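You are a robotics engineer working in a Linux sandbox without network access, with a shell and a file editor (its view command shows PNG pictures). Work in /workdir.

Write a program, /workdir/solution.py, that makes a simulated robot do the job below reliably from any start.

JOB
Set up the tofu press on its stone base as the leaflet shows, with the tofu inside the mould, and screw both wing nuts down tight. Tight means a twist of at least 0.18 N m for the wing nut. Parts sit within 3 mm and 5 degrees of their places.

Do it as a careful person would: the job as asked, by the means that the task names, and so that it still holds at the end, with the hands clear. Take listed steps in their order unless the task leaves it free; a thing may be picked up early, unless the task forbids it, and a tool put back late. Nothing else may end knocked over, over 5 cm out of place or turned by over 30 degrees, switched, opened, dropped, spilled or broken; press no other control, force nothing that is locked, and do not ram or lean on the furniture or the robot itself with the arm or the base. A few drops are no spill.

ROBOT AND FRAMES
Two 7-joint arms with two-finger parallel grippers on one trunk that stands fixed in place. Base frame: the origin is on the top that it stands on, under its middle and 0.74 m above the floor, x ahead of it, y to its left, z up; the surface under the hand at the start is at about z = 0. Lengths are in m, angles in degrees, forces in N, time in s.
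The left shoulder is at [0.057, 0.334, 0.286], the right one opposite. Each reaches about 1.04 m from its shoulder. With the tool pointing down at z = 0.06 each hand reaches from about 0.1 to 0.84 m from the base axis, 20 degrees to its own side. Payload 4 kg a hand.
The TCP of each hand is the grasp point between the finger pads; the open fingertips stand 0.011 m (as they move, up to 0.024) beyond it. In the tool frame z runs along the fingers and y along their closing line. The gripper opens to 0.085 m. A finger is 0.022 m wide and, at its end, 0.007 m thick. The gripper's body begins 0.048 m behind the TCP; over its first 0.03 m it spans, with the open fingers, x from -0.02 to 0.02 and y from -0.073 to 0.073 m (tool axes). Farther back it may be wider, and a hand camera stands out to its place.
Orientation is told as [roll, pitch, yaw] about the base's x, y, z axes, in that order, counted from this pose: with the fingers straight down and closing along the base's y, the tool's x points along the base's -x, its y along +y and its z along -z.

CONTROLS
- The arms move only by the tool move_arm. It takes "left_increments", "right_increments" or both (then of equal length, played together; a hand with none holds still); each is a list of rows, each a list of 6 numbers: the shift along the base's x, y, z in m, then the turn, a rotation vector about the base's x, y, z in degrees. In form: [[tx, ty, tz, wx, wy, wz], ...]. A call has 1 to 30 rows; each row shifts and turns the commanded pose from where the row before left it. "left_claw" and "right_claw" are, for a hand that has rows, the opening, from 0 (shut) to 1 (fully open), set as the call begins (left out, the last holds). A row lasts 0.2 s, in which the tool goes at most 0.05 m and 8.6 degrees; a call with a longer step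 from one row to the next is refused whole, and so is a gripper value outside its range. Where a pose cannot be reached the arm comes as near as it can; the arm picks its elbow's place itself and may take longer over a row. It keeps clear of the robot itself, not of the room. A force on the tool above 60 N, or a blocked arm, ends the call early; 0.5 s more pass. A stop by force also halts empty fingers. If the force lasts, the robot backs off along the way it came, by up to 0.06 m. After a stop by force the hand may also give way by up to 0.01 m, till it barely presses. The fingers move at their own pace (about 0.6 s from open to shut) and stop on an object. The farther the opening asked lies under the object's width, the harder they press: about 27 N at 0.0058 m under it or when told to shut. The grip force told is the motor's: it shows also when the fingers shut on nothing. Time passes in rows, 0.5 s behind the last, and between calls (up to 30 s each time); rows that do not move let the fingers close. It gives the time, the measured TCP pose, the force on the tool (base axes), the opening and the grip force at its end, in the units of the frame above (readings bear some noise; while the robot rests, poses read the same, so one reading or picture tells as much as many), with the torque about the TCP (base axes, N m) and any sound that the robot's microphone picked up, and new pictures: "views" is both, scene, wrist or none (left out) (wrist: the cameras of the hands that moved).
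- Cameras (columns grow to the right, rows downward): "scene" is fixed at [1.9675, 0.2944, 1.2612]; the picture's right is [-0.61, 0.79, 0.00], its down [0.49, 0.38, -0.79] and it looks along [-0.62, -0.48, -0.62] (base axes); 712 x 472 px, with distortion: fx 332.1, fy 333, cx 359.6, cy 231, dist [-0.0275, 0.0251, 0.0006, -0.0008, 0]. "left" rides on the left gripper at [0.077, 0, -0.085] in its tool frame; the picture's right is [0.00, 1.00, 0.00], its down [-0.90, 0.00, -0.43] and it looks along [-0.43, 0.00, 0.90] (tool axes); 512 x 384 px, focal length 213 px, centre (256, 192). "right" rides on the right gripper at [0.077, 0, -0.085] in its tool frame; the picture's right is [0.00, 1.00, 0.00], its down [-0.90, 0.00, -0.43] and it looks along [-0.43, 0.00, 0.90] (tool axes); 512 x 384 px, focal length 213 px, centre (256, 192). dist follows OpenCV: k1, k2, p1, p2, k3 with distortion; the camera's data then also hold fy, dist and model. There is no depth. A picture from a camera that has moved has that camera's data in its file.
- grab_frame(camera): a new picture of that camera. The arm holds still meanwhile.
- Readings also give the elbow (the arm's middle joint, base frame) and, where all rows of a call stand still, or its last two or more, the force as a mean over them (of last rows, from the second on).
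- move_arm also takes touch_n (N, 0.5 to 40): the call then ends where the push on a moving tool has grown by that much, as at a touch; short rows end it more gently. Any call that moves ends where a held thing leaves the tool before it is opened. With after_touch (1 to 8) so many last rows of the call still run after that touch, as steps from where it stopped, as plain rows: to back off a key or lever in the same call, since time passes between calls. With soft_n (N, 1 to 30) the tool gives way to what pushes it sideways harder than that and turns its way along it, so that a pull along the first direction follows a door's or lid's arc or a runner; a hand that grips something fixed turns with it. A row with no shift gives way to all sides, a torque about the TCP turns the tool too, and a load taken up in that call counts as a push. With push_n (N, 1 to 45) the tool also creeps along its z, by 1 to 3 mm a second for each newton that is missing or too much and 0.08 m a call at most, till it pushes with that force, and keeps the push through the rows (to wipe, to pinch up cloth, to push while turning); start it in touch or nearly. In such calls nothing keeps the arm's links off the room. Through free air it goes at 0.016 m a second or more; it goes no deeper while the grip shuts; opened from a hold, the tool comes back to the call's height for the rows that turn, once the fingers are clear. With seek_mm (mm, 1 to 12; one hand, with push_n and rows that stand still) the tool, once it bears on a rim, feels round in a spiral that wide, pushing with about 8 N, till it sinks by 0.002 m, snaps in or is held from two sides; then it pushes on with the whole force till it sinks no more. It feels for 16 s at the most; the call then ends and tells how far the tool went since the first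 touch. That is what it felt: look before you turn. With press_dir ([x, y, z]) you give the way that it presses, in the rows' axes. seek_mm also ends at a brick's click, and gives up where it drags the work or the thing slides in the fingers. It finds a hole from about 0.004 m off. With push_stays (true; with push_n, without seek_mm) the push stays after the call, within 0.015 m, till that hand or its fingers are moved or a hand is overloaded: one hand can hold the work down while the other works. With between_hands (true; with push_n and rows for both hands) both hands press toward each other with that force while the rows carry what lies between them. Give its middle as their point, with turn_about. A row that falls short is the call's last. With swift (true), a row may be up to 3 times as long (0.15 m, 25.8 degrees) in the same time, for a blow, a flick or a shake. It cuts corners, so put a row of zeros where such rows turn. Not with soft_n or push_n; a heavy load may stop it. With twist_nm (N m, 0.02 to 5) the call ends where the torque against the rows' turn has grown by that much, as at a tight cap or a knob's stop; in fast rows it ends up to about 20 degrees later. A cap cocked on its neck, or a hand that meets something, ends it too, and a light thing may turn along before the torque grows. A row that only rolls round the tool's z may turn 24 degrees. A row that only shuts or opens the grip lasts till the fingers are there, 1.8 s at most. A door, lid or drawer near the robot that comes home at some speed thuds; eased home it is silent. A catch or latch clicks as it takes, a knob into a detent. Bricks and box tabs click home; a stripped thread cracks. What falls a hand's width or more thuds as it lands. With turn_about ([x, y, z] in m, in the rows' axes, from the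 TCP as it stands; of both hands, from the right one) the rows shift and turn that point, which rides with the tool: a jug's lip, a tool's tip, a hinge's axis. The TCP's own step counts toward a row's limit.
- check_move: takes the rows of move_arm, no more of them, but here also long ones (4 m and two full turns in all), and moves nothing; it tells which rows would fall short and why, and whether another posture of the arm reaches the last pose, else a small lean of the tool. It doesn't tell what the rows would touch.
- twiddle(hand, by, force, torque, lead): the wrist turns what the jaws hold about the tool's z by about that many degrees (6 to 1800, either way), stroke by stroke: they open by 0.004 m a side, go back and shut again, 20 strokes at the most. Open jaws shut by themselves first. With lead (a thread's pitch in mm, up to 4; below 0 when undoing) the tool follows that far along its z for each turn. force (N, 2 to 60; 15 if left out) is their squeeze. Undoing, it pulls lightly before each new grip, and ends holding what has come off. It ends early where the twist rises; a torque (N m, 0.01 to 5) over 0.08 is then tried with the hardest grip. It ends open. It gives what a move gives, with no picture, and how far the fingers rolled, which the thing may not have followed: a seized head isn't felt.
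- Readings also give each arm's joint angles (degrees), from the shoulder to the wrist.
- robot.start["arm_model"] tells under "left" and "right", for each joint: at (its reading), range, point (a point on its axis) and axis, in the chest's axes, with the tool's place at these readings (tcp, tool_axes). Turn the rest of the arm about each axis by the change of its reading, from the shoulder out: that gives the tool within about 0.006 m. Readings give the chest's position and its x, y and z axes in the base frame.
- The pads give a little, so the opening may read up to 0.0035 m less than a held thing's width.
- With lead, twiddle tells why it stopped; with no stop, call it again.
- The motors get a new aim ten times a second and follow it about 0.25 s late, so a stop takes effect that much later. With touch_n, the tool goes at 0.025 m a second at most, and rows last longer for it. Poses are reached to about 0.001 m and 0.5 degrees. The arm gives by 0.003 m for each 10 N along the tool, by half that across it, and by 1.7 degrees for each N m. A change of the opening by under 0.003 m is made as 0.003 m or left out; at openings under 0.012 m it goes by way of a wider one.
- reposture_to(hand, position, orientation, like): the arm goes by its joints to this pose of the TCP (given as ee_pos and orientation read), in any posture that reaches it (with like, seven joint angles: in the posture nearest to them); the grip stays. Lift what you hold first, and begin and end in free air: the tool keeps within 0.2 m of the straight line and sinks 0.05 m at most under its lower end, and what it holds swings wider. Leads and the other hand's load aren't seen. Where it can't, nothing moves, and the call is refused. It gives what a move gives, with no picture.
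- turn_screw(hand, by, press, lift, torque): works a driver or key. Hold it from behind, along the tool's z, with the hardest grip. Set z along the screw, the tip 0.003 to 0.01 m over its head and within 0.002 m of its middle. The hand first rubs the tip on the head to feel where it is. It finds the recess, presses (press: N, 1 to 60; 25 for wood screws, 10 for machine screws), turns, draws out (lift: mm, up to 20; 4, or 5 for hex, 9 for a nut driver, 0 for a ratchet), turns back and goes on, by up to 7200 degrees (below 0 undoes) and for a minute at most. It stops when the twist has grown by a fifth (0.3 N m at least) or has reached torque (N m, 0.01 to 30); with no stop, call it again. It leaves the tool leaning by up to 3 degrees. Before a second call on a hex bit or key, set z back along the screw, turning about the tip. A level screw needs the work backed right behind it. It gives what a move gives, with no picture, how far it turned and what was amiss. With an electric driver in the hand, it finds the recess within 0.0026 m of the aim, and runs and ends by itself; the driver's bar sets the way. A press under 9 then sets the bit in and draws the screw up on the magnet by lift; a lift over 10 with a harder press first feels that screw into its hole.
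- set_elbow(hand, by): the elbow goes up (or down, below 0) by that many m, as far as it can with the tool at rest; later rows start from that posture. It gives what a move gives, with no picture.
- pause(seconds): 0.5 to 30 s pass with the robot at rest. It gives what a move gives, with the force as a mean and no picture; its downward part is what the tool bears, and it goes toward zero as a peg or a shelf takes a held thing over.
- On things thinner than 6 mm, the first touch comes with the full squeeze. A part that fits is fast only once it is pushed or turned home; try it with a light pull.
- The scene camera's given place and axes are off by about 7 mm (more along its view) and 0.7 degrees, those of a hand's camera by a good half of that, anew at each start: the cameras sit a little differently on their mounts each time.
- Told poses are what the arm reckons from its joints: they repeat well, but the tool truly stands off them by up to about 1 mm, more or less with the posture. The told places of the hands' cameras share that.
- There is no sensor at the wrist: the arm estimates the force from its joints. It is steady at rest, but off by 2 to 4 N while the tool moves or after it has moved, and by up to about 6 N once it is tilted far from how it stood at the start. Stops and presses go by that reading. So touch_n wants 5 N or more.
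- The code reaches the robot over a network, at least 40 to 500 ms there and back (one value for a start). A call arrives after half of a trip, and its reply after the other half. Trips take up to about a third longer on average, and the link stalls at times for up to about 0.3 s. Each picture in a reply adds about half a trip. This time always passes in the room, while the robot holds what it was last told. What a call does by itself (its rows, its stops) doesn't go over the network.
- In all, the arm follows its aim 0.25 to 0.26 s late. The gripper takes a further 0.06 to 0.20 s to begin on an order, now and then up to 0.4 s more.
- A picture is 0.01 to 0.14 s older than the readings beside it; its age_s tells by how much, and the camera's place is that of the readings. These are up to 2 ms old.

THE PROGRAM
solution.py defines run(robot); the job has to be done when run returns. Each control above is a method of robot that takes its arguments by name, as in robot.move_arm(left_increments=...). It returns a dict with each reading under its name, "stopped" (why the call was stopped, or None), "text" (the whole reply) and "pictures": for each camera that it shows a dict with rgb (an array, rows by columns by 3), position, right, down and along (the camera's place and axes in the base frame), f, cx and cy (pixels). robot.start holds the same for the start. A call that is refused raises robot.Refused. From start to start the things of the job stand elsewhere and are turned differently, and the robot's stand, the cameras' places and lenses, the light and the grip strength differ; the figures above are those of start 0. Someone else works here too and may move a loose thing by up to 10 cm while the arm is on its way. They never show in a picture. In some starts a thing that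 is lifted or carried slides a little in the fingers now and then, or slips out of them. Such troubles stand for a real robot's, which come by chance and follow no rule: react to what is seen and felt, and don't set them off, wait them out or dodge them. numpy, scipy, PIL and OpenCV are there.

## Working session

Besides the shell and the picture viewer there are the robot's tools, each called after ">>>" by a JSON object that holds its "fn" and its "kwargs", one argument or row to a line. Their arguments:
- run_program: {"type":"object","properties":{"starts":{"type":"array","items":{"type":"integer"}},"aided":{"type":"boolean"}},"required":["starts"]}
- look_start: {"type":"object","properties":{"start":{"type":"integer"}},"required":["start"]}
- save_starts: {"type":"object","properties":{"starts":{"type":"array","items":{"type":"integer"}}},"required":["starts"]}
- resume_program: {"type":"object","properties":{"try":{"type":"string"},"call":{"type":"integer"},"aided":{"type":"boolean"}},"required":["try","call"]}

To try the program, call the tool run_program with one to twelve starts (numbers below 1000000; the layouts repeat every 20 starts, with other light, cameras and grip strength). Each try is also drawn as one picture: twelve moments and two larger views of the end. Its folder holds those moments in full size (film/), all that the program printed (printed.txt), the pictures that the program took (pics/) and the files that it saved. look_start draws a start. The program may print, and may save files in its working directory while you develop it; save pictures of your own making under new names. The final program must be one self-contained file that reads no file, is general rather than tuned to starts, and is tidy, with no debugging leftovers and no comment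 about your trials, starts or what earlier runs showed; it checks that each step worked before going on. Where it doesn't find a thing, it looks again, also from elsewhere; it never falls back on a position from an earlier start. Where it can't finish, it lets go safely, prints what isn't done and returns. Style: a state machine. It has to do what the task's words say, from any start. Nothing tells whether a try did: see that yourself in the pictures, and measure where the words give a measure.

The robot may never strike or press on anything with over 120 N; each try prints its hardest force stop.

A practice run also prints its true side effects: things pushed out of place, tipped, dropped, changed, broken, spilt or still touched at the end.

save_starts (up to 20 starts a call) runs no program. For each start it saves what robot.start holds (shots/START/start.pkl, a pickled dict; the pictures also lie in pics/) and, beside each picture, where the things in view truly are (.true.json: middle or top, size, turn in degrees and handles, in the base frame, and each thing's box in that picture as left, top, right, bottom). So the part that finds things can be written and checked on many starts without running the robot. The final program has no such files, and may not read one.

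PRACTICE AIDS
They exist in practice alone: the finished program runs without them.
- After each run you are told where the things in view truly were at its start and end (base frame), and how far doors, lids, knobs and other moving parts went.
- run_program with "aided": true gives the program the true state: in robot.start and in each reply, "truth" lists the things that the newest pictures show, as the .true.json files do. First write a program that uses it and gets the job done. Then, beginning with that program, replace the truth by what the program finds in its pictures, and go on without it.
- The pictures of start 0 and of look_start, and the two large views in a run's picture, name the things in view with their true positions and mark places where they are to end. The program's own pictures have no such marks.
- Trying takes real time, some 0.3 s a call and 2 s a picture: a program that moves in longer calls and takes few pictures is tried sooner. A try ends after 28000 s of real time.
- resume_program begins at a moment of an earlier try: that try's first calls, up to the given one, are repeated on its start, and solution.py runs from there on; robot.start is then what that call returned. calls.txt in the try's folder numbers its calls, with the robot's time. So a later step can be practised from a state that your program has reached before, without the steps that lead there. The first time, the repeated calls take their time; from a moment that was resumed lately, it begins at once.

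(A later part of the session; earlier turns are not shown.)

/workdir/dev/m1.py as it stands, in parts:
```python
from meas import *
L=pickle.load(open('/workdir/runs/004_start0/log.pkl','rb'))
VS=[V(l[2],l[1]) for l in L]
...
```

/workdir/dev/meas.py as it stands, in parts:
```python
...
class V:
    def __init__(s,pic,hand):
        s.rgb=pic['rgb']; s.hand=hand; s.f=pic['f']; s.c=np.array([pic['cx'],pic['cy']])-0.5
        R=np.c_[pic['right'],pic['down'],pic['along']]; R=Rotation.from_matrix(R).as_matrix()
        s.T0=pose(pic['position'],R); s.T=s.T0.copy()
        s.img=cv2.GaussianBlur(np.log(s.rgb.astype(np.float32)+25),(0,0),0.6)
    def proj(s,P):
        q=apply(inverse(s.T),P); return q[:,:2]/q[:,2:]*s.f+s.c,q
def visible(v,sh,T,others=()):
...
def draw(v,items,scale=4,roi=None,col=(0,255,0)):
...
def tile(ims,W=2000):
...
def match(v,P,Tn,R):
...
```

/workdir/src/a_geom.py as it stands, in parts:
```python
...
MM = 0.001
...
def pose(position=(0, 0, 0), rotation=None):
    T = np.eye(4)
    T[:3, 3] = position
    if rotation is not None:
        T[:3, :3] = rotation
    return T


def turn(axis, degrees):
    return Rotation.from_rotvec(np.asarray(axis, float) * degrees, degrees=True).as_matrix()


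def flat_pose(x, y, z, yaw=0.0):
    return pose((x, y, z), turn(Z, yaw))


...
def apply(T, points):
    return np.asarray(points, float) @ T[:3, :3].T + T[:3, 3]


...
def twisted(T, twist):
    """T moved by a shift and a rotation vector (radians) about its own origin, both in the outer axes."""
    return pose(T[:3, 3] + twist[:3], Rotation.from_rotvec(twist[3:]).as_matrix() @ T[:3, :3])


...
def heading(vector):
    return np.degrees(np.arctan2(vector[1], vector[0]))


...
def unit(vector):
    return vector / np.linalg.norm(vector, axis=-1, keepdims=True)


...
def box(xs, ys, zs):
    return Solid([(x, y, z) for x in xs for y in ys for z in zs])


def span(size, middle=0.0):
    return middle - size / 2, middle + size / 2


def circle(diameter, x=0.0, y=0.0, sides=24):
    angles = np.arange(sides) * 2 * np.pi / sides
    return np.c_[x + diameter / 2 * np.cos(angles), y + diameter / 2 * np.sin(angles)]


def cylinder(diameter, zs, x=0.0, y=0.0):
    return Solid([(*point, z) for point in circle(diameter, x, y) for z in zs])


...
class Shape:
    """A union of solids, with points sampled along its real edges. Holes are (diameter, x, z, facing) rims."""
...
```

View /workdir/v/a.png

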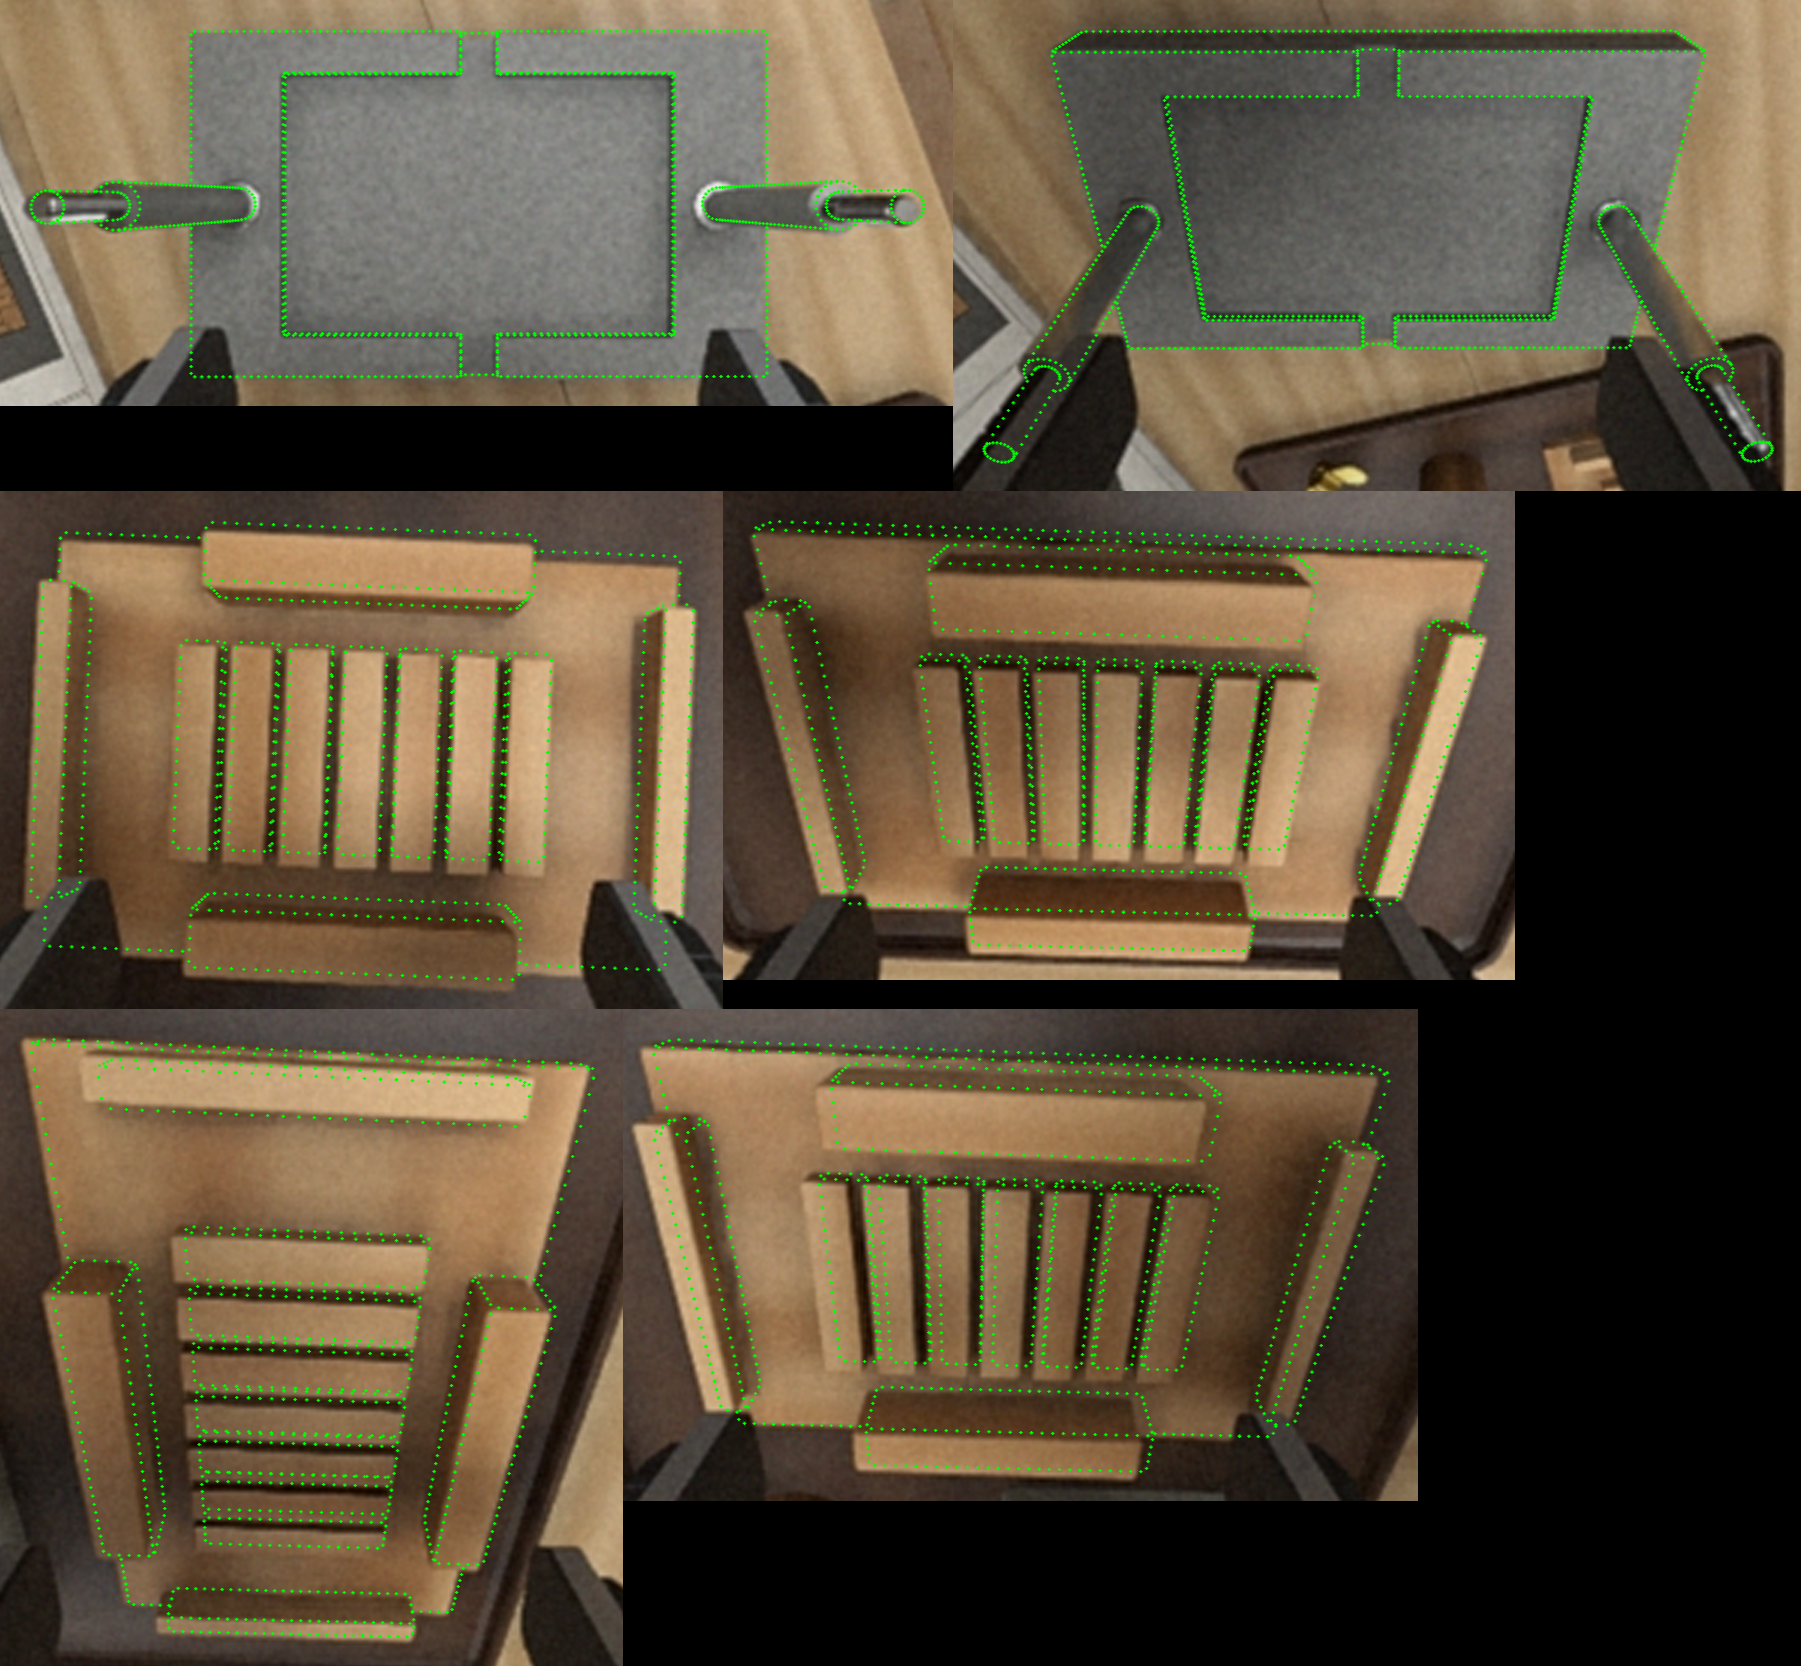

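```bash
cd /workdir/dev; cat > m2.py <<'EOF'
from meas import *
import sys
L=pickle.load(open('/workdir/runs/004_start0/log.pkl','rb'))
VS=[V(l[2],l[1]) for l in L]
def base(d):
    H=d['H'];F=d['F']
    s=[box(span(250),span(150),(0,F))]
    for a in (-1,1):
        s.append(box((a*d['ru'],a*125),span(150),(F,H)))
        for b in (-1,1): s.append(box((a*d['n'],a*d['ru']),(b*d['rv'],b*75),(F,H)))
        s+= [cylinder(d['dw'],(H,H+1.5),a*d['pu']),cylinder(d['dp'],(H,d['sh']),a*d['pu']),cylinder(d['ds'],(d['sh'],d['top']),a*d['pu'])]
    return Shape(s)
def drain(d):
    t=d['t']
    s=[box(span(d['L']),span(d['W']),(0,t))]
    for a in (-1,1):
        s.append(box(span(d['rl']),(a*d['ri'],a*d['ro']),(t,d['rh'])))
        s.append(box((a*d['ei'],a*d['eo']),span(d['el']),(t,d['eh'])))
    for k in range(-3,4): s.append(box(span(d['sw'],k*d['sp']),span(d['sl']),(t,d['sh'])))
    return Shape(s)
def tofu(d): return Shape([box(span(d['L']),span(d['W']),(0,d['H']))])
def press(d): return Shape([box(span(d['L']),span(d['W']),(0,d['t'])),cylinder(d['d'],(d['t'],d['H']))])
def block(d): return Shape([cylinder(d['D'],(0,d['H']))],[(d['d'],0,d['H'],1)])
def bar(d): return Shape([box(span(d['L']),span(d['W']),(0,d['H']))],[(d['d'],a*d['u'],d['H'],1) for a in (-1,1)])
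def longb(d):
    t=span(d['t']);H=d['H']
    s=[box(span(d['L']),t,(0,d['z'])),box(span(2*d['i']),t,(d['z'],H))]+[box((a*d['o'],a*d['L']/2),t,(d['z'],H)) for a in (-1,1)]
    return Shape(s)
def shortb(d):
    t=span(d['t']);H=d['H']
    s=[box(span(d['L']),t,(d['z'],H)),box(span(2*d['i']),t,(0,d['z']))]+[box((a*d['o'],a*d['L']/2),t,(0,d['z'])) for a in (-1,1)]
    return Shape(s)
M={'base':(base,dict(H=30,F=27,ru=85,rv=57,n=8,dw=18,dp=14,ds=8,pu=104,sh=124,top=153)),
 'drain':(drain,dict(t=10,L=168,W=112,rl=80,ri=40,ro=54,rh=28,ei=75,eo=82,el=80,eh=22,sw=11,sp=14.5,sl=55,sh=14)),
 'tofu':(tofu,dict(L=94,W=52,H=36)),'press':(press,dict(L=97,W=55,t=10,d=14,H=37)),'block':(block,dict(D=42,H=36,d=16)),
 'bar':(bar,dict(L=236,W=28,H=14,d=9,u=104)),'long':(longb,dict(L=148,t=10,H=60,z=35,i=49,o=61)),'short':(shortb,dict(L=106,t=10,H=60,z=22,i=28,o=39))}
O=[['base',flat_pose(.471,.059,0,-20)],['drain',flat_pose(.558,-.219,.005,88)],['tofu',flat_pose(.444,-.264,.005,88)],['press',flat_pose(.363,-.261,.005,88)],['block',flat_pose(.446,-.144,.005,88)],
 ['bar',flat_pose(.474,.45,.013,0)],['long',flat_pose(.489,.33,.005,90)],['long',flat_pose(.439,.33,.005,90)],['short',flat_pose(.589,.33,.005,90)],['short',flat_pose(.539,.33,.005,90)]]
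idx={};n=0
def add(k,m):
    global n; idx[k]=n; n+=m
for h in ('left','right'): add(h,6)
for i in range(len(VS)): add(('v',i),6)
for i in range(len(O)): add(('o',i),6)
for m in M:
    for k in M[m][1]: add((m,k),1)
HE={'left':np.zeros(6),'right':np.array([0,0.003,0,0,0,0.])}; VE=[np.zeros(6) for v in VS]
def fingers(p,h):
    y0=228 if h=='right' else 216
    return (p[:,1]>y0)&(abs(p[:,0]-256)>70-(p[:,1]-300).clip(0)*3)&(abs(p[:,0]-256)<108+(p[:,1]-y0)*1.6)
for it,R in enumerate([6,6,5,4,3,3,2.5,2.5,2,2,2]):
    SH={m:M[m][0](M[m][1]) for m in M}; DP={}
    if it>=3:
      for m in M:
        for k in M[m][1]:
            d=dict(M[m][1]); d[k]+=0.002; s2=M[m][0](d)
            dd,j=cKDTree(s2.points).query(SH[m].points); DP[m,k]=(s2.points[j]-SH[m].points)/0.002*(dd<1e-5)[:,None]
    H=np.zeros((n,n));g=np.zeros(n);allr=[]
    for vi,v in enumerate(VS):
        e=HE[v.hand]+VE[vi]; v.T=v.T0@twisted(np.eye(4),e)
        vis=[]
        for oi,(m,T) in enumerate(O):
            c,q=v.proj(T[None,:3,3])
            if q[0,2]<0.05 or q[0,2]>0.33 or abs(c[0,0]-256)>280 or abs(c[0,1]-192)>220: continue
            I=visible(v,SH[m],T,[(SH[a],b) for j,(a,b) in enumerate(O) if j!=oi])
            if len(I)<5: continue
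            P=apply(T,SH[m].points[I]); Tn=SH[m].tangents[I]@T[:3,:3].T
            ok,off,gw,st,p=match(v,P,Tn,R); ok&=~fingers(p,v.hand)
            t=unit(v.proj(P+Tn*1e-4)[0]-p)
            pr=cKDTree(p).query_pairs(4.0,output_type='ndarray'); a,b=pr.T
            dn=abs(np.cross(np.c_[t[a],0*a],np.c_[p[b]-p[a],0*a])[:,2]); bad=(abs((t[a]*t[b]).sum(1))>0.9)&(dn>0.4)&(dn<2.6)
            w=np.ones(len(p)); w[a[bad]]=.05; w[b[bad]]=.05
            w*=ok*np.minimum(st/0.3,1)**2/(1+(off/(0.25*R))**2)**2/0.5**2
            J=np.zeros((len(P),n))
            J[:,idx['o',oi]:idx['o',oi]+6]=np.c_[gw,np.cross(P-T[:3,3],gw)]
            Jc=-np.c_[gw@v.T[:3,:3],np.cross(P-v.T[:3,3],gw)@v.T[:3,:3]]
            J[:,idx[v.hand]:idx[v.hand]+6]=Jc; J[:,idx['v',vi]:idx['v',vi]+6]=Jc
            if DP:
                for k in M[m][1]: J[:,idx[m,k]]=((DP[m,k][I]@T[:3,:3].T)*gw).sum(1)
            H+=J.T@(J*w[:,None]); g+=J.T@(w*off); allr.append(off[w>0.3])
    def prior(k,sig,cur):
        for j,s in enumerate(sig): H[idx[k]+j,idx[k]+j]+=1/s**2; g[idx[k]+j]-=cur[j]/s**2
    for h in HE: prior(h,[.004]*3+[.01]*3,HE[h])
    for i in range(len(VS)): prior(('v',i),[.0002]*3+[.0006]*3,VE[i])
    for i in range(len(O)): prior(('o',i),[.01,.01,1e-7,1e-7,1e-7,.02],np.zeros(6))
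    for m in M:
        for k in M[m][1]: prior((m,k),[1.5],[0])
    x=np.linalg.solve(H,g)
    for h in HE: HE[h]+=x[idx[h]:idx[h]+6]
    for i in range(len(VS)): VE[i]+=x[idx['v',i]:idx['v',i]+6]
    for i in range(len(O)): O[i][1]=twisted(O[i][1],x[idx['o',i]:idx['o',i]+6])
    for m in M:
        for k in M[m][1]: M[m][1][k]+=x[idx[m,k]]
    r=np.concatenate(allr); print(it,len(r),np.median(abs(r)))
np.set_printoptions(precision=2,suppress=True,linewidth=150)
for h in HE: print(h,HE[h][:3]*1000,np.degrees(HE[h][3:]))
print('view err',np.std([e[:3] for e in VE],0)*1000,np.degrees(np.std([e[3:] for e in VE],0)))
for m,T in O: print(m,T[:3,3]*1000,round(heading(T[:3,0]),2))
for m in M: print(m,{k:round(float(x),2) for k,x in M[m][1].items()})
pickle.dump(([v.T for v in VS],O,{m:M[m][1] for m in M}),open('m2.pkl','wb'))
it=lambda ks:[(SH[O[k][0]],O[k][1]) for k in ks]
cv2.imwrite('/workdir/v/a.png',tile([draw(VS[i],it([6,7,8,9]),3) for i in (21,24,20)]+[draw(VS[i],it([2,3]),3) for i in (6,)]+[draw(VS[i],it([1]),3) for i in (1,)]+[draw(VS[i],it([5]),3) for i in (22,)]))
EOF
time python3 m2.py
```

```text
0 7152 0.9518040623515844
1 8372 0.7607094794511795
2 8195 0.5500346906483173
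3 7738 0.4430534653365612
4 7036 0.32202059030532837
5 7216 0.2833775207400322
6 6832 0.22637105733156204
7 6930 0.2079579457640648
8 6389 0.17412778735160828
9 6410 0.16662101447582245
10 6489 0.1653931736946106
left [0.55 0.97 0.17] [ 0.28 -0.18  0.55]
right [1.82 2.01 1.13] [ 0.33 -0.28  0.1 ]
view err [0.34 0.42 0.39] [0.04 0.04 0.06]
base [470.45  59.13  -0.  ] -20.4
drain [ 557.44 -218.71    5.  ] 87.68
tofu [ 444.26 -264.01    5.  ] 87.88
press [ 363.27 -261.11    5.  ] 87.25
block [ 446.68 -144.54    5.  ] 90.04
bar [475.68 448.09  13.  ] -0.33
long [488.97 329.78   5.  ] 89.97
long [438.1  330.56   5.  ] 89.79
short [588.84 330.58   5.  ] 89.64
short [537.04 329.52   5.  ] 89.38
base {'H': 29.68, 'F': 25.55, 'ru': 85.9, 'rv': 57.21, 'n': 8.78, 'dw': 19.49, 'dp': 14.24, 'ds': 6.29, 'pu': 104.02, 'sh': 121.39, 'top': 151.87}
drain {'t': 10.58, 'L': 166.61, 'W': 111.45, 'rl': 79.87, 'ri': 40.03, 'ro': 54.09, 'rh': 28.37, 'ei': 74.57, 'eo': 82.7, 'el': 79.53, 'eh': 21.84, 'sw': 11.25, 'sp': 14.75, 'sl': 54.96, 'sh': 15.22}
tofu {'L': 94.11, 'W': 51.98, 'H': 36.66}
press {'L': 97.08, 'W': 55.71, 't': 11.11, 'd': 15.02, 'H': 36.13}
block {'D': 41.03, 'H': 37.0, 'd': 14.95}
bar {'L': 233.54, 'W': 27.13, 'H': 16.38, 'd': 8.51, 'u': 102.63}
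long {'L': 146.58, 't': 9.92, 'H': 59.85, 'z': 35.04, 'i': 48.76, 'o': 60.24}
short {'L': 105.29, 't': 9.43, 'H': 59.59, 'z': 20.85, 'i': 28.24, 'o': 38.99}
real	0m54.999s
user	1m2.686s
sys	0m0.292s
```

View /workdir/v/a.png

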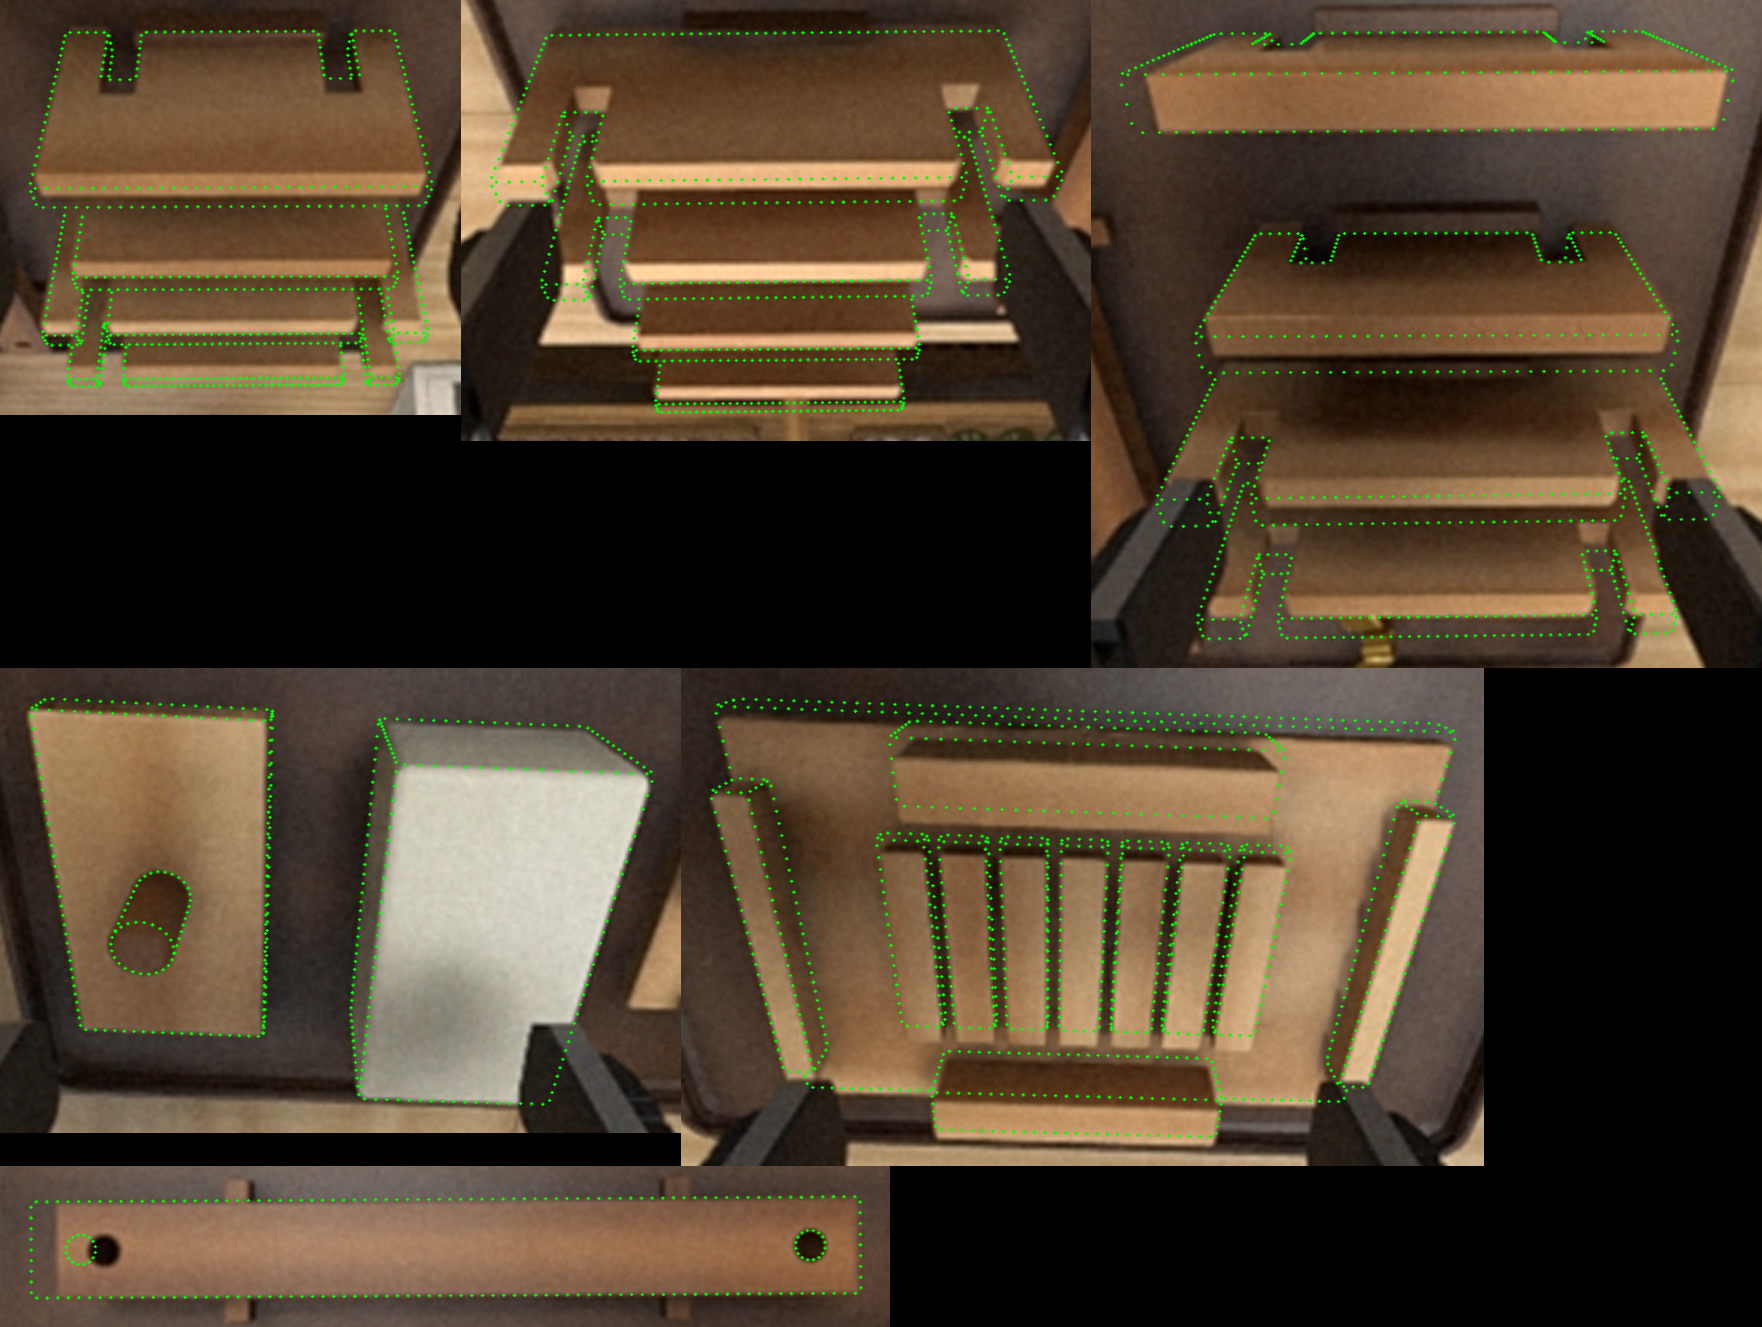

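```bash
cd /workdir/dev; sed -i "s/^HE={'left':np.zeros(6),'right':np.array(\[0,0.003,0,0,0,0.\])}/HE={'left':np.array([-.0007,.001,-.005,0,0,0]),'right':np.array([.0023,-.0045,.004,0,0,0.])}/; s/\[6,6,5,4,3,3,2.5,2.5,2,2,2\]/[7,7,6,6,5,5,4,4,3,3,2.5,2.5,2,2,2]/; s/if it>=3:/if it>=6:/" m2.py; time python3 m2.py
```

```text
0 11422 1.2250795811414719
1 13638 0.7613341733813286
2 14712 0.5327884126454592
3 15183 0.4455982968211174
4 14965 0.3909134194254875
5 14982 0.3641633614897728
6 14493 0.33893392980098724
7 16069 0.2323063164949417
8 16539 0.1820814311504364
9 16671 0.1694508194923401
10 16317 0.1581195741891861
11 16336 0.15587132424116135
12 15790 0.14653859287500381
13 15787 0.14387084543704987
14 15786 0.14236891269683838
left [-0.74  4.01 -5.41] [ 0.24 -0.06  0.09]
right [ 2.92 -2.11  3.14] [ 0.17 -0.32 -0.14]
view err [0.24 0.46 0.23] [0.04 0.02 0.03]
base [471.32  59.86   0.  ] -20.08
drain [ 558.4  -218.11    5.  ] 87.84
tofu [ 444.58 -264.21    5.  ] 87.85
press [ 363.33 -260.84    5.  ] 87.78
block [ 445.98 -143.62    5.  ] 84.91
bar [473.51 450.88  13.  ] 0.11
long [488.85 331.19   5.  ] 90.22
long [438.74 330.99   5.  ] 90.25
short [588.83 331.41   5.  ] 90.29
short [538.9  331.24   5.  ] 90.14
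base {'H': 26.64, 'F': 26.33, 'ru': 85.46, 'rv': 57.52, 'n': 8.53, 'dw': 20.41, 'dp': 14.25, 'ds': 7.46, 'pu': 104.18, 'sh': 119.94, 'top': 150.2}
drain {'t': 7.75, 'L': 166.92, 'W': 111.31, 'rl': 78.78, 'ri': 39.91, 'ro': 53.63, 'rh': 26.45, 'ei': 75.03, 'eo': 83.19, 'el': 79.59, 'eh': 18.49, 'sw': 11.22, 'sp': 14.48, 'sl': 56.23, 'sh': 14.74}
tofu {'L': 93.41, 'W': 52.03, 'H': 33.58}
press {'L': 97.57, 'W': 55.2, 't': 8.56, 'd': 15.35, 'H': 34.44}
block {'D': 42.52, 'H': 35.05, 'd': 17.05}
bar {'L': 236.18, 'W': 28.27, 'H': 13.1, 'd': 8.68, 'u': 104.08}
long {'L': 147.67, 't': 10.43, 'H': 58.84, 'z': 28.87, 'i': 49.1, 'o': 60.74}
short {'L': 105.29, 't': 10.33, 'H': 59.11, 'z': 22.91, 'i': 28.16, 'o': 39.45}
real	1m1.299s
user	1m11.446s
sys	0m0.445s
```

View /workdir/v/a.png

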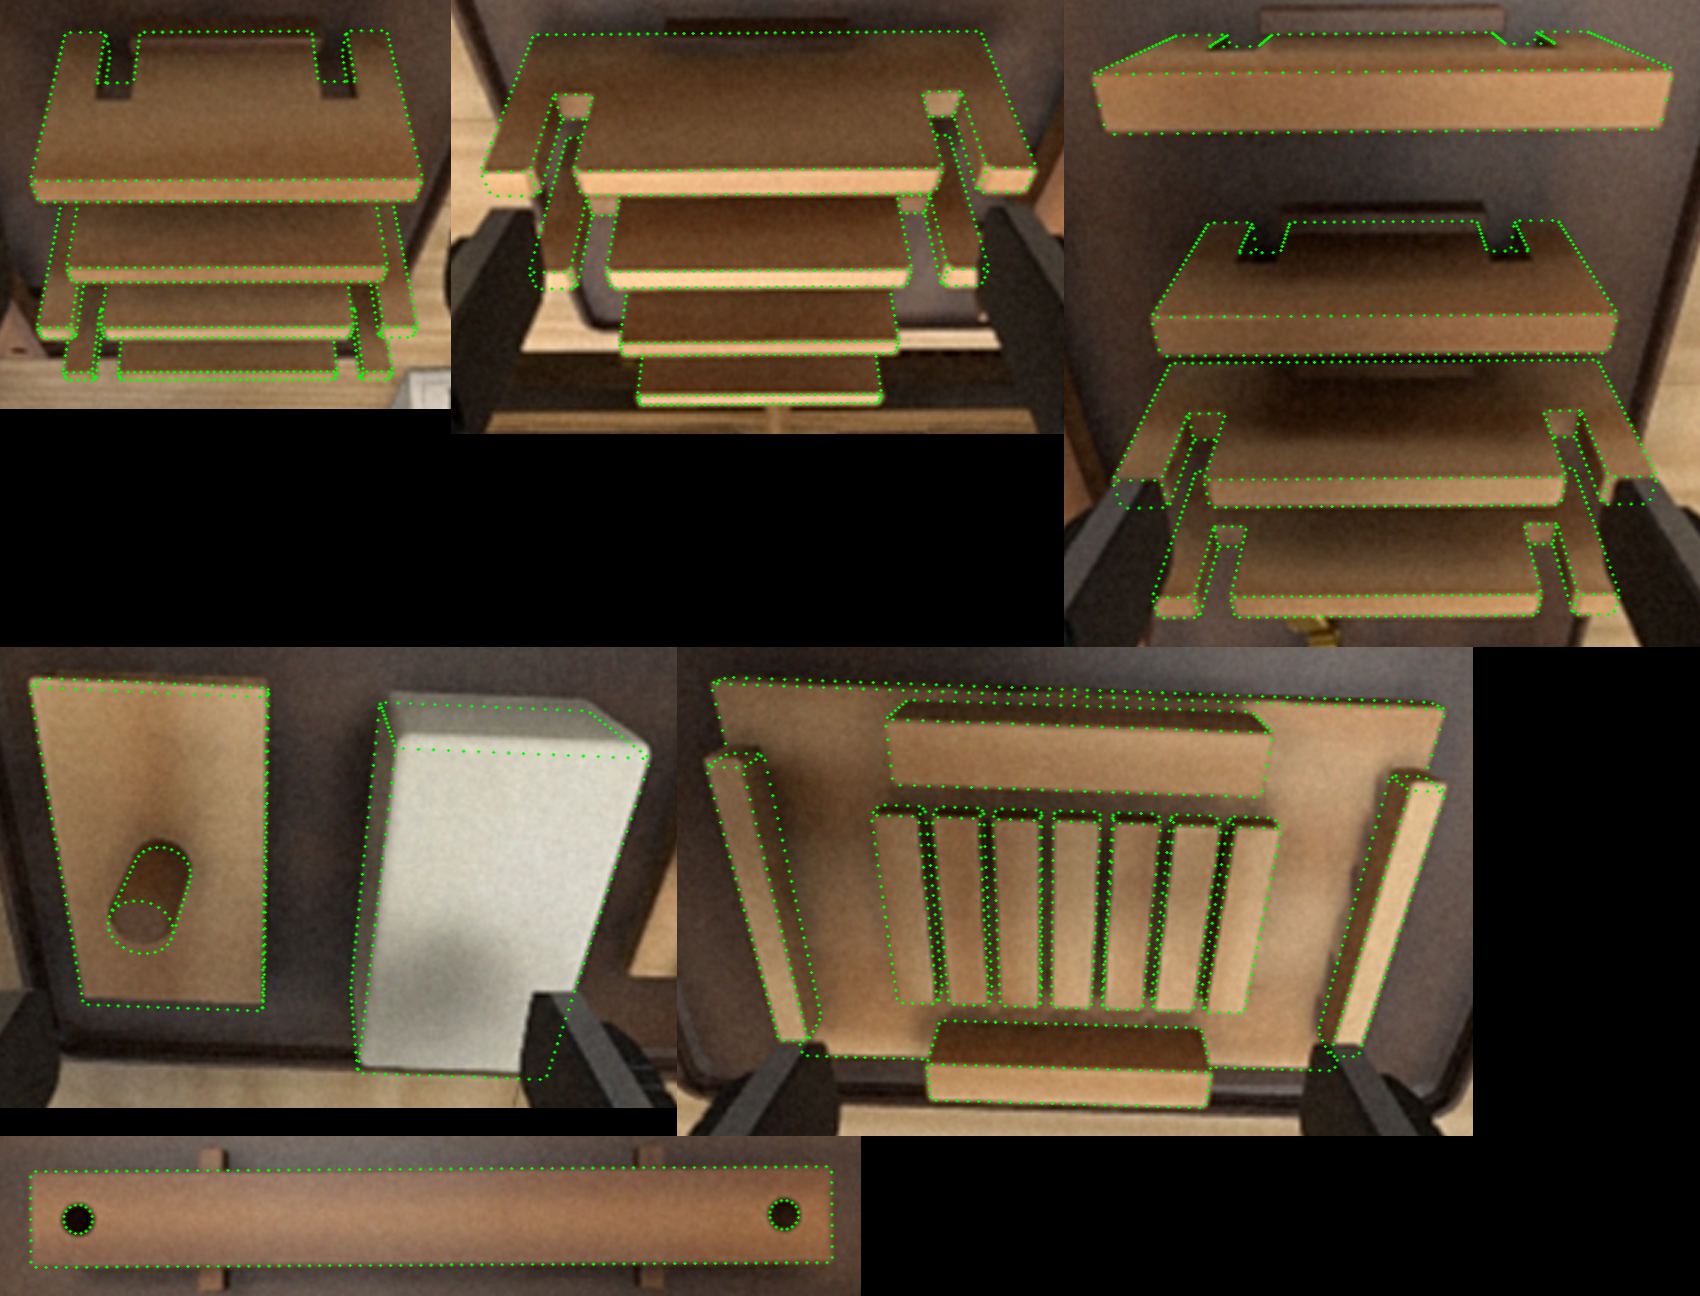

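```bash
cd /workdir/dev; python3 - <<'EOF'
s=open('m2.py').read()
s=s.replace("for k in M[m][1]: prior((m,k),[1.5],[0])","for k in M[m][1]: prior((m,k),[1e-5 if k in FIX[m] else 1.5],[0])")
s=s.replace("idx={};n=0","FIX=dict(base=['top'],drain=['L','W','rh'],tofu='LWH',press='LWH',block='DH',bar='LWH',long='LtH',short='LtH')\nidx={};n=0")
s=s.replace("z=35,i=49","z=30,i=49").replace("z=22,i=28","z=30,i=28").replace("t=10,L=168","t=10,L=168").replace("F=27,ru","F=26,ru").replace("dw=18","dw=20").replace("sh=124","sh=122")
s=s.replace("            d=dict(M[m][1]); d[k]+=0.002;","            if k in FIX[m]: DP[m,k]=SH[m].points*0; continue\n            d=dict(M[m][1]); d[k]+=0.002;")
s=s.replace("[-.0007,.001,-.005,0,0,0]","[-.0007,.0035,-.006,.004,0,0]").replace("[.0023,-.0045,.004,0,0,0.]","[.0029,-.003,.002,.003,-.005,-.002]")
s=s.replace("[.0002]*3+[.0006]*3","[.0003]*3+[.0004]*3")
s=s.replace("w*=ok*np.minimum(st/0.3,1)**2/(1+(off/(0.25*R))**2)**2/0.5**2","w*=ok*np.minimum(st/0.3,1)**2/(1+(off/(0.3*R))**2)**2/0.7**2")
open('m2.py','w').write(s)
s=open('meas.py').read()
s=s.replace("np.log(s.rgb.astype(np.float32)+25)","s.rgb.astype(np.float32)/110")
open('meas.py','w').write(s)
EOF
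time python3 m2.py | tail -23
```

```text
13 14404 0.1373525708913803
14 14428 0.1372189000248909
left [-0.74  4.72 -6.25] [ 0.29 -0.04  0.05]
right [ 2.81 -1.4   2.17] [ 0.21 -0.29 -0.15]
view err [0.37 0.28 0.27] [0.01 0.01 0.01]
base [471.44  59.81   0.  ] -20.06
drain [ 558.49 -218.03    5.  ] 87.86
tofu [ 444.72 -263.25    5.  ] 87.92
press [ 363.46 -260.85    5.  ] 87.82
block [ 446.02 -143.68    5.  ] 84.86
bar [473.43 451.44  13.  ] 0.17
long [488.88 331.51   5.  ] 90.28
long [438.82 331.31   5.  ] 90.22
short [588.92 331.85   5.  ] 90.27
short [538.94 331.63   5.  ] 90.2
base {'H': 27.37, 'F': 27.17, 'ru': 85.56, 'rv': 57.57, 'n': 8.55, 'dw': 20.22, 'dp': 14.47, 'ds': 7.54, 'pu': 104.21, 'sh': 120.61, 'top': 153.0}
drain {'t': 8.14, 'L': 168.0, 'W': 112.0, 'rl': 78.8, 'ri': 39.97, 'ro': 53.48, 'rh': 28.0, 'ei': 75.21, 'eo': 83.11, 'el': 83.4, 'eh': 19.6, 'sw': 10.82, 'sp': 14.49, 'sl': 56.01, 'sh': 15.85}
tofu {'L': 94.0, 'W': 52.0, 'H': 36.0}
press {'L': 97.0, 'W': 55.0, 't': 9.77, 'd': 15.4, 'H': 37.0}
block {'D': 42.0, 'H': 36.0, 'd': 17.16}
bar {'L': 236.0, 'W': 28.0, 'H': 14.0, 'd': 9.16, 'u': 104.09}
long {'L': 148.0, 't': 10.0, 'H': 60.0, 'z': 29.64, 'i': 49.16, 'o': 60.67}
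short {'L': 106.0, 't': 10.0, 'H': 60.0, 'z': 30.73, 'i': 28.3, 'o': 39.61}
real	0m59.250s
user	1m9.795s
sys	0m0.395s
```

View /workdir/v/a.png

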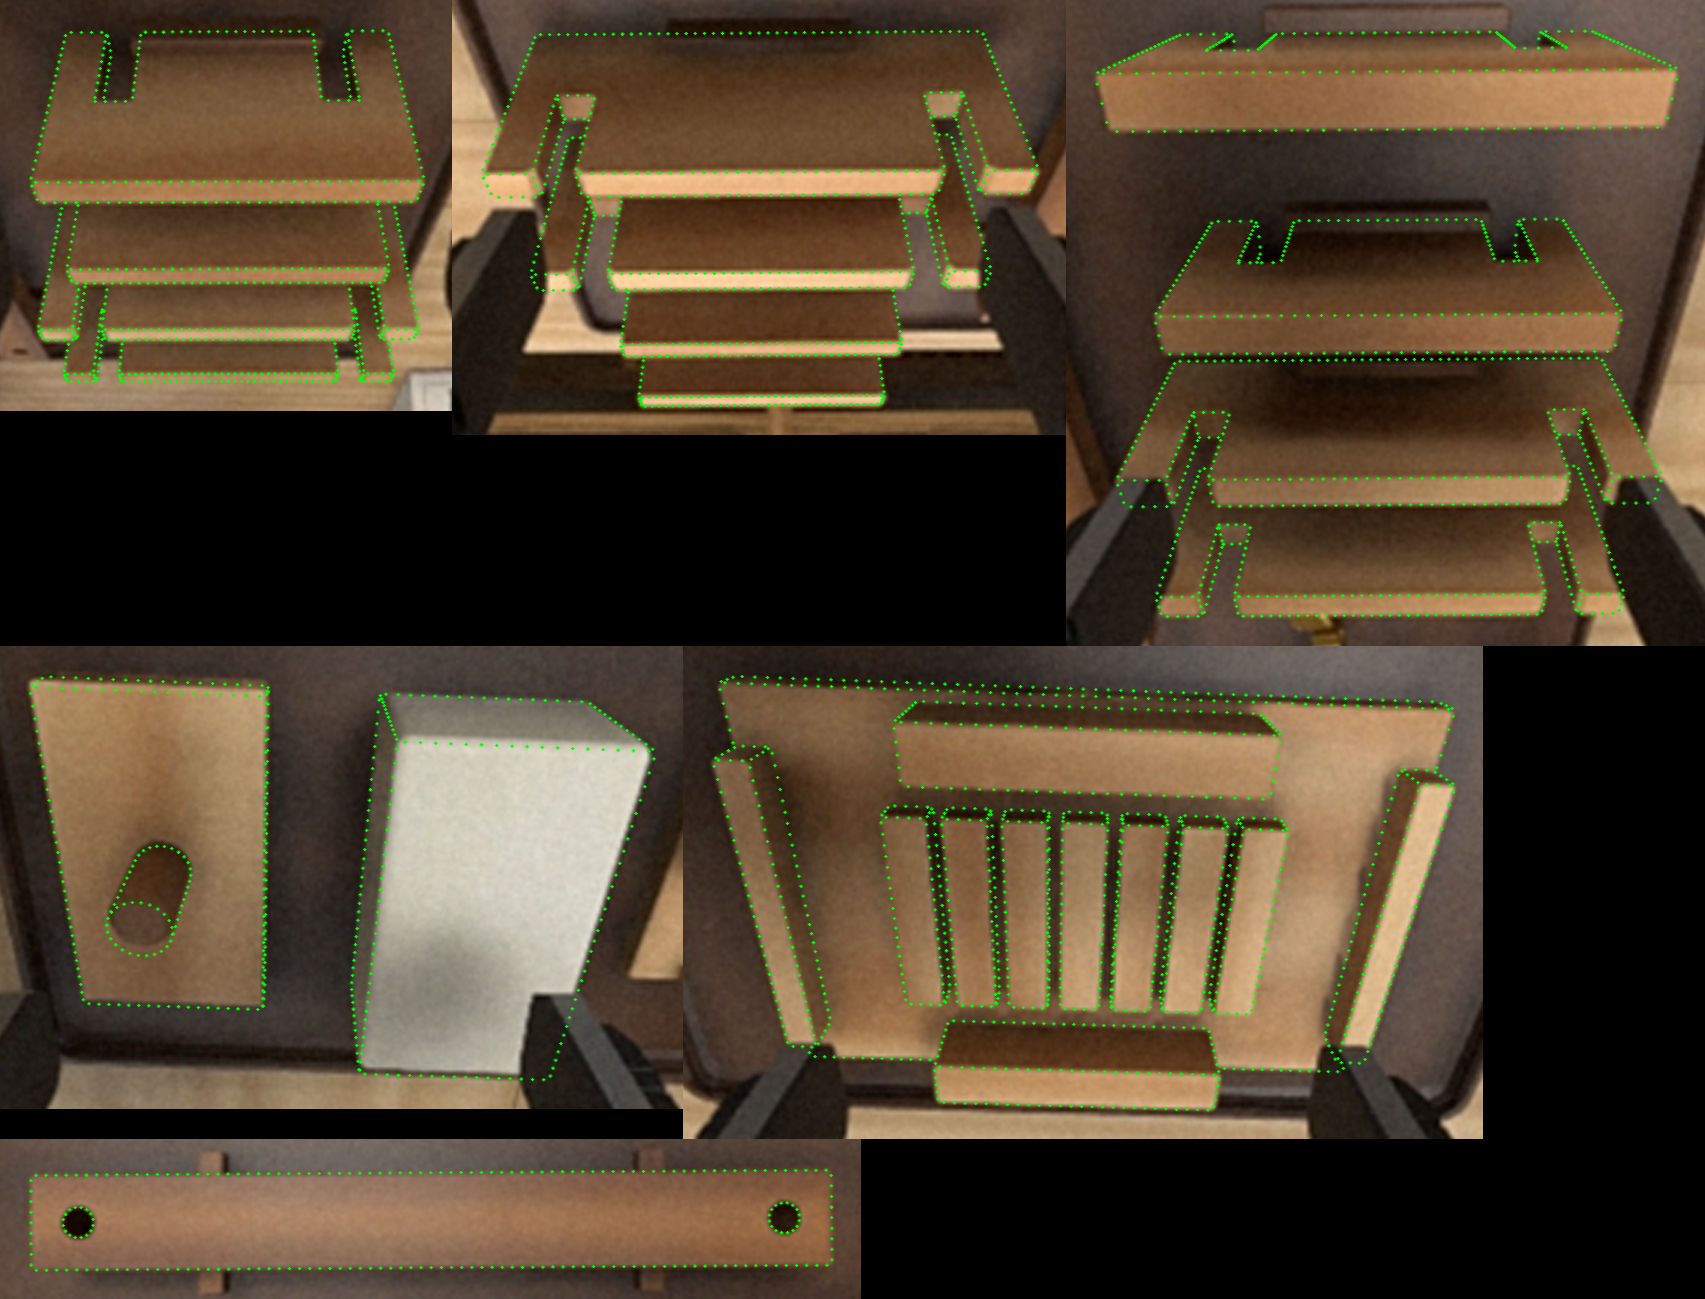

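```bash
cd /workdir/dev; cat > m3.py <<'EOF'
from meas import *
L=pickle.load(open('/workdir/runs/004_start0/log.pkl','rb'))
VS=[V(l[2],l[1]) for l in L]
Ts,O,D=pickle.load(open('m2.pkl','rb'))
for v,T in zip(VS,Ts): v.T=T
def rect(v,T,S=10,hw=30,hh=22):
    a,b=np.meshgrid(np.arange(-hw*S,hw*S)/S,np.arange(-hh*S,hh*S)/S)
    P=apply(T,np.c_[a.ravel(),-b.ravel(),0*a.ravel()]*MM); p,_=v.proj(P); p=p.reshape(*a.shape,2).astype(np.float32)
    im=cv2.remap(np.ascontiguousarray(v.rgb[:,:,::-1]),p[...,0],p[...,1],cv2.INTER_CUBIC)
    im=np.clip(im*1.3,0,255).astype(np.uint8)
    for x in range(-hw,hw,5):
        for y in range(-20,21,5): cv2.circle(im,((x+hw)*S,(y+hh)*S),2 if x and y else 3,(255,255,0),-1)
    return im
T=flat_pose(.378,-.1145,.014,25)
ims=[rect(VS[i],T) for i in (8,9,10,11)]
for r in (18,-18):
  T=flat_pose(.342,.365,.014,-170)@pose(rotation=turn(Y,r))
  ims+=[rect(VS[i],T) for i in (25,)]
ims+=[rect(VS[i],T) for i in (26,22,23)]
cv2.imwrite('/workdir/v/a.png',tile(ims,1800))
EOF
python3 m3.py
```

```text
(no output)
```

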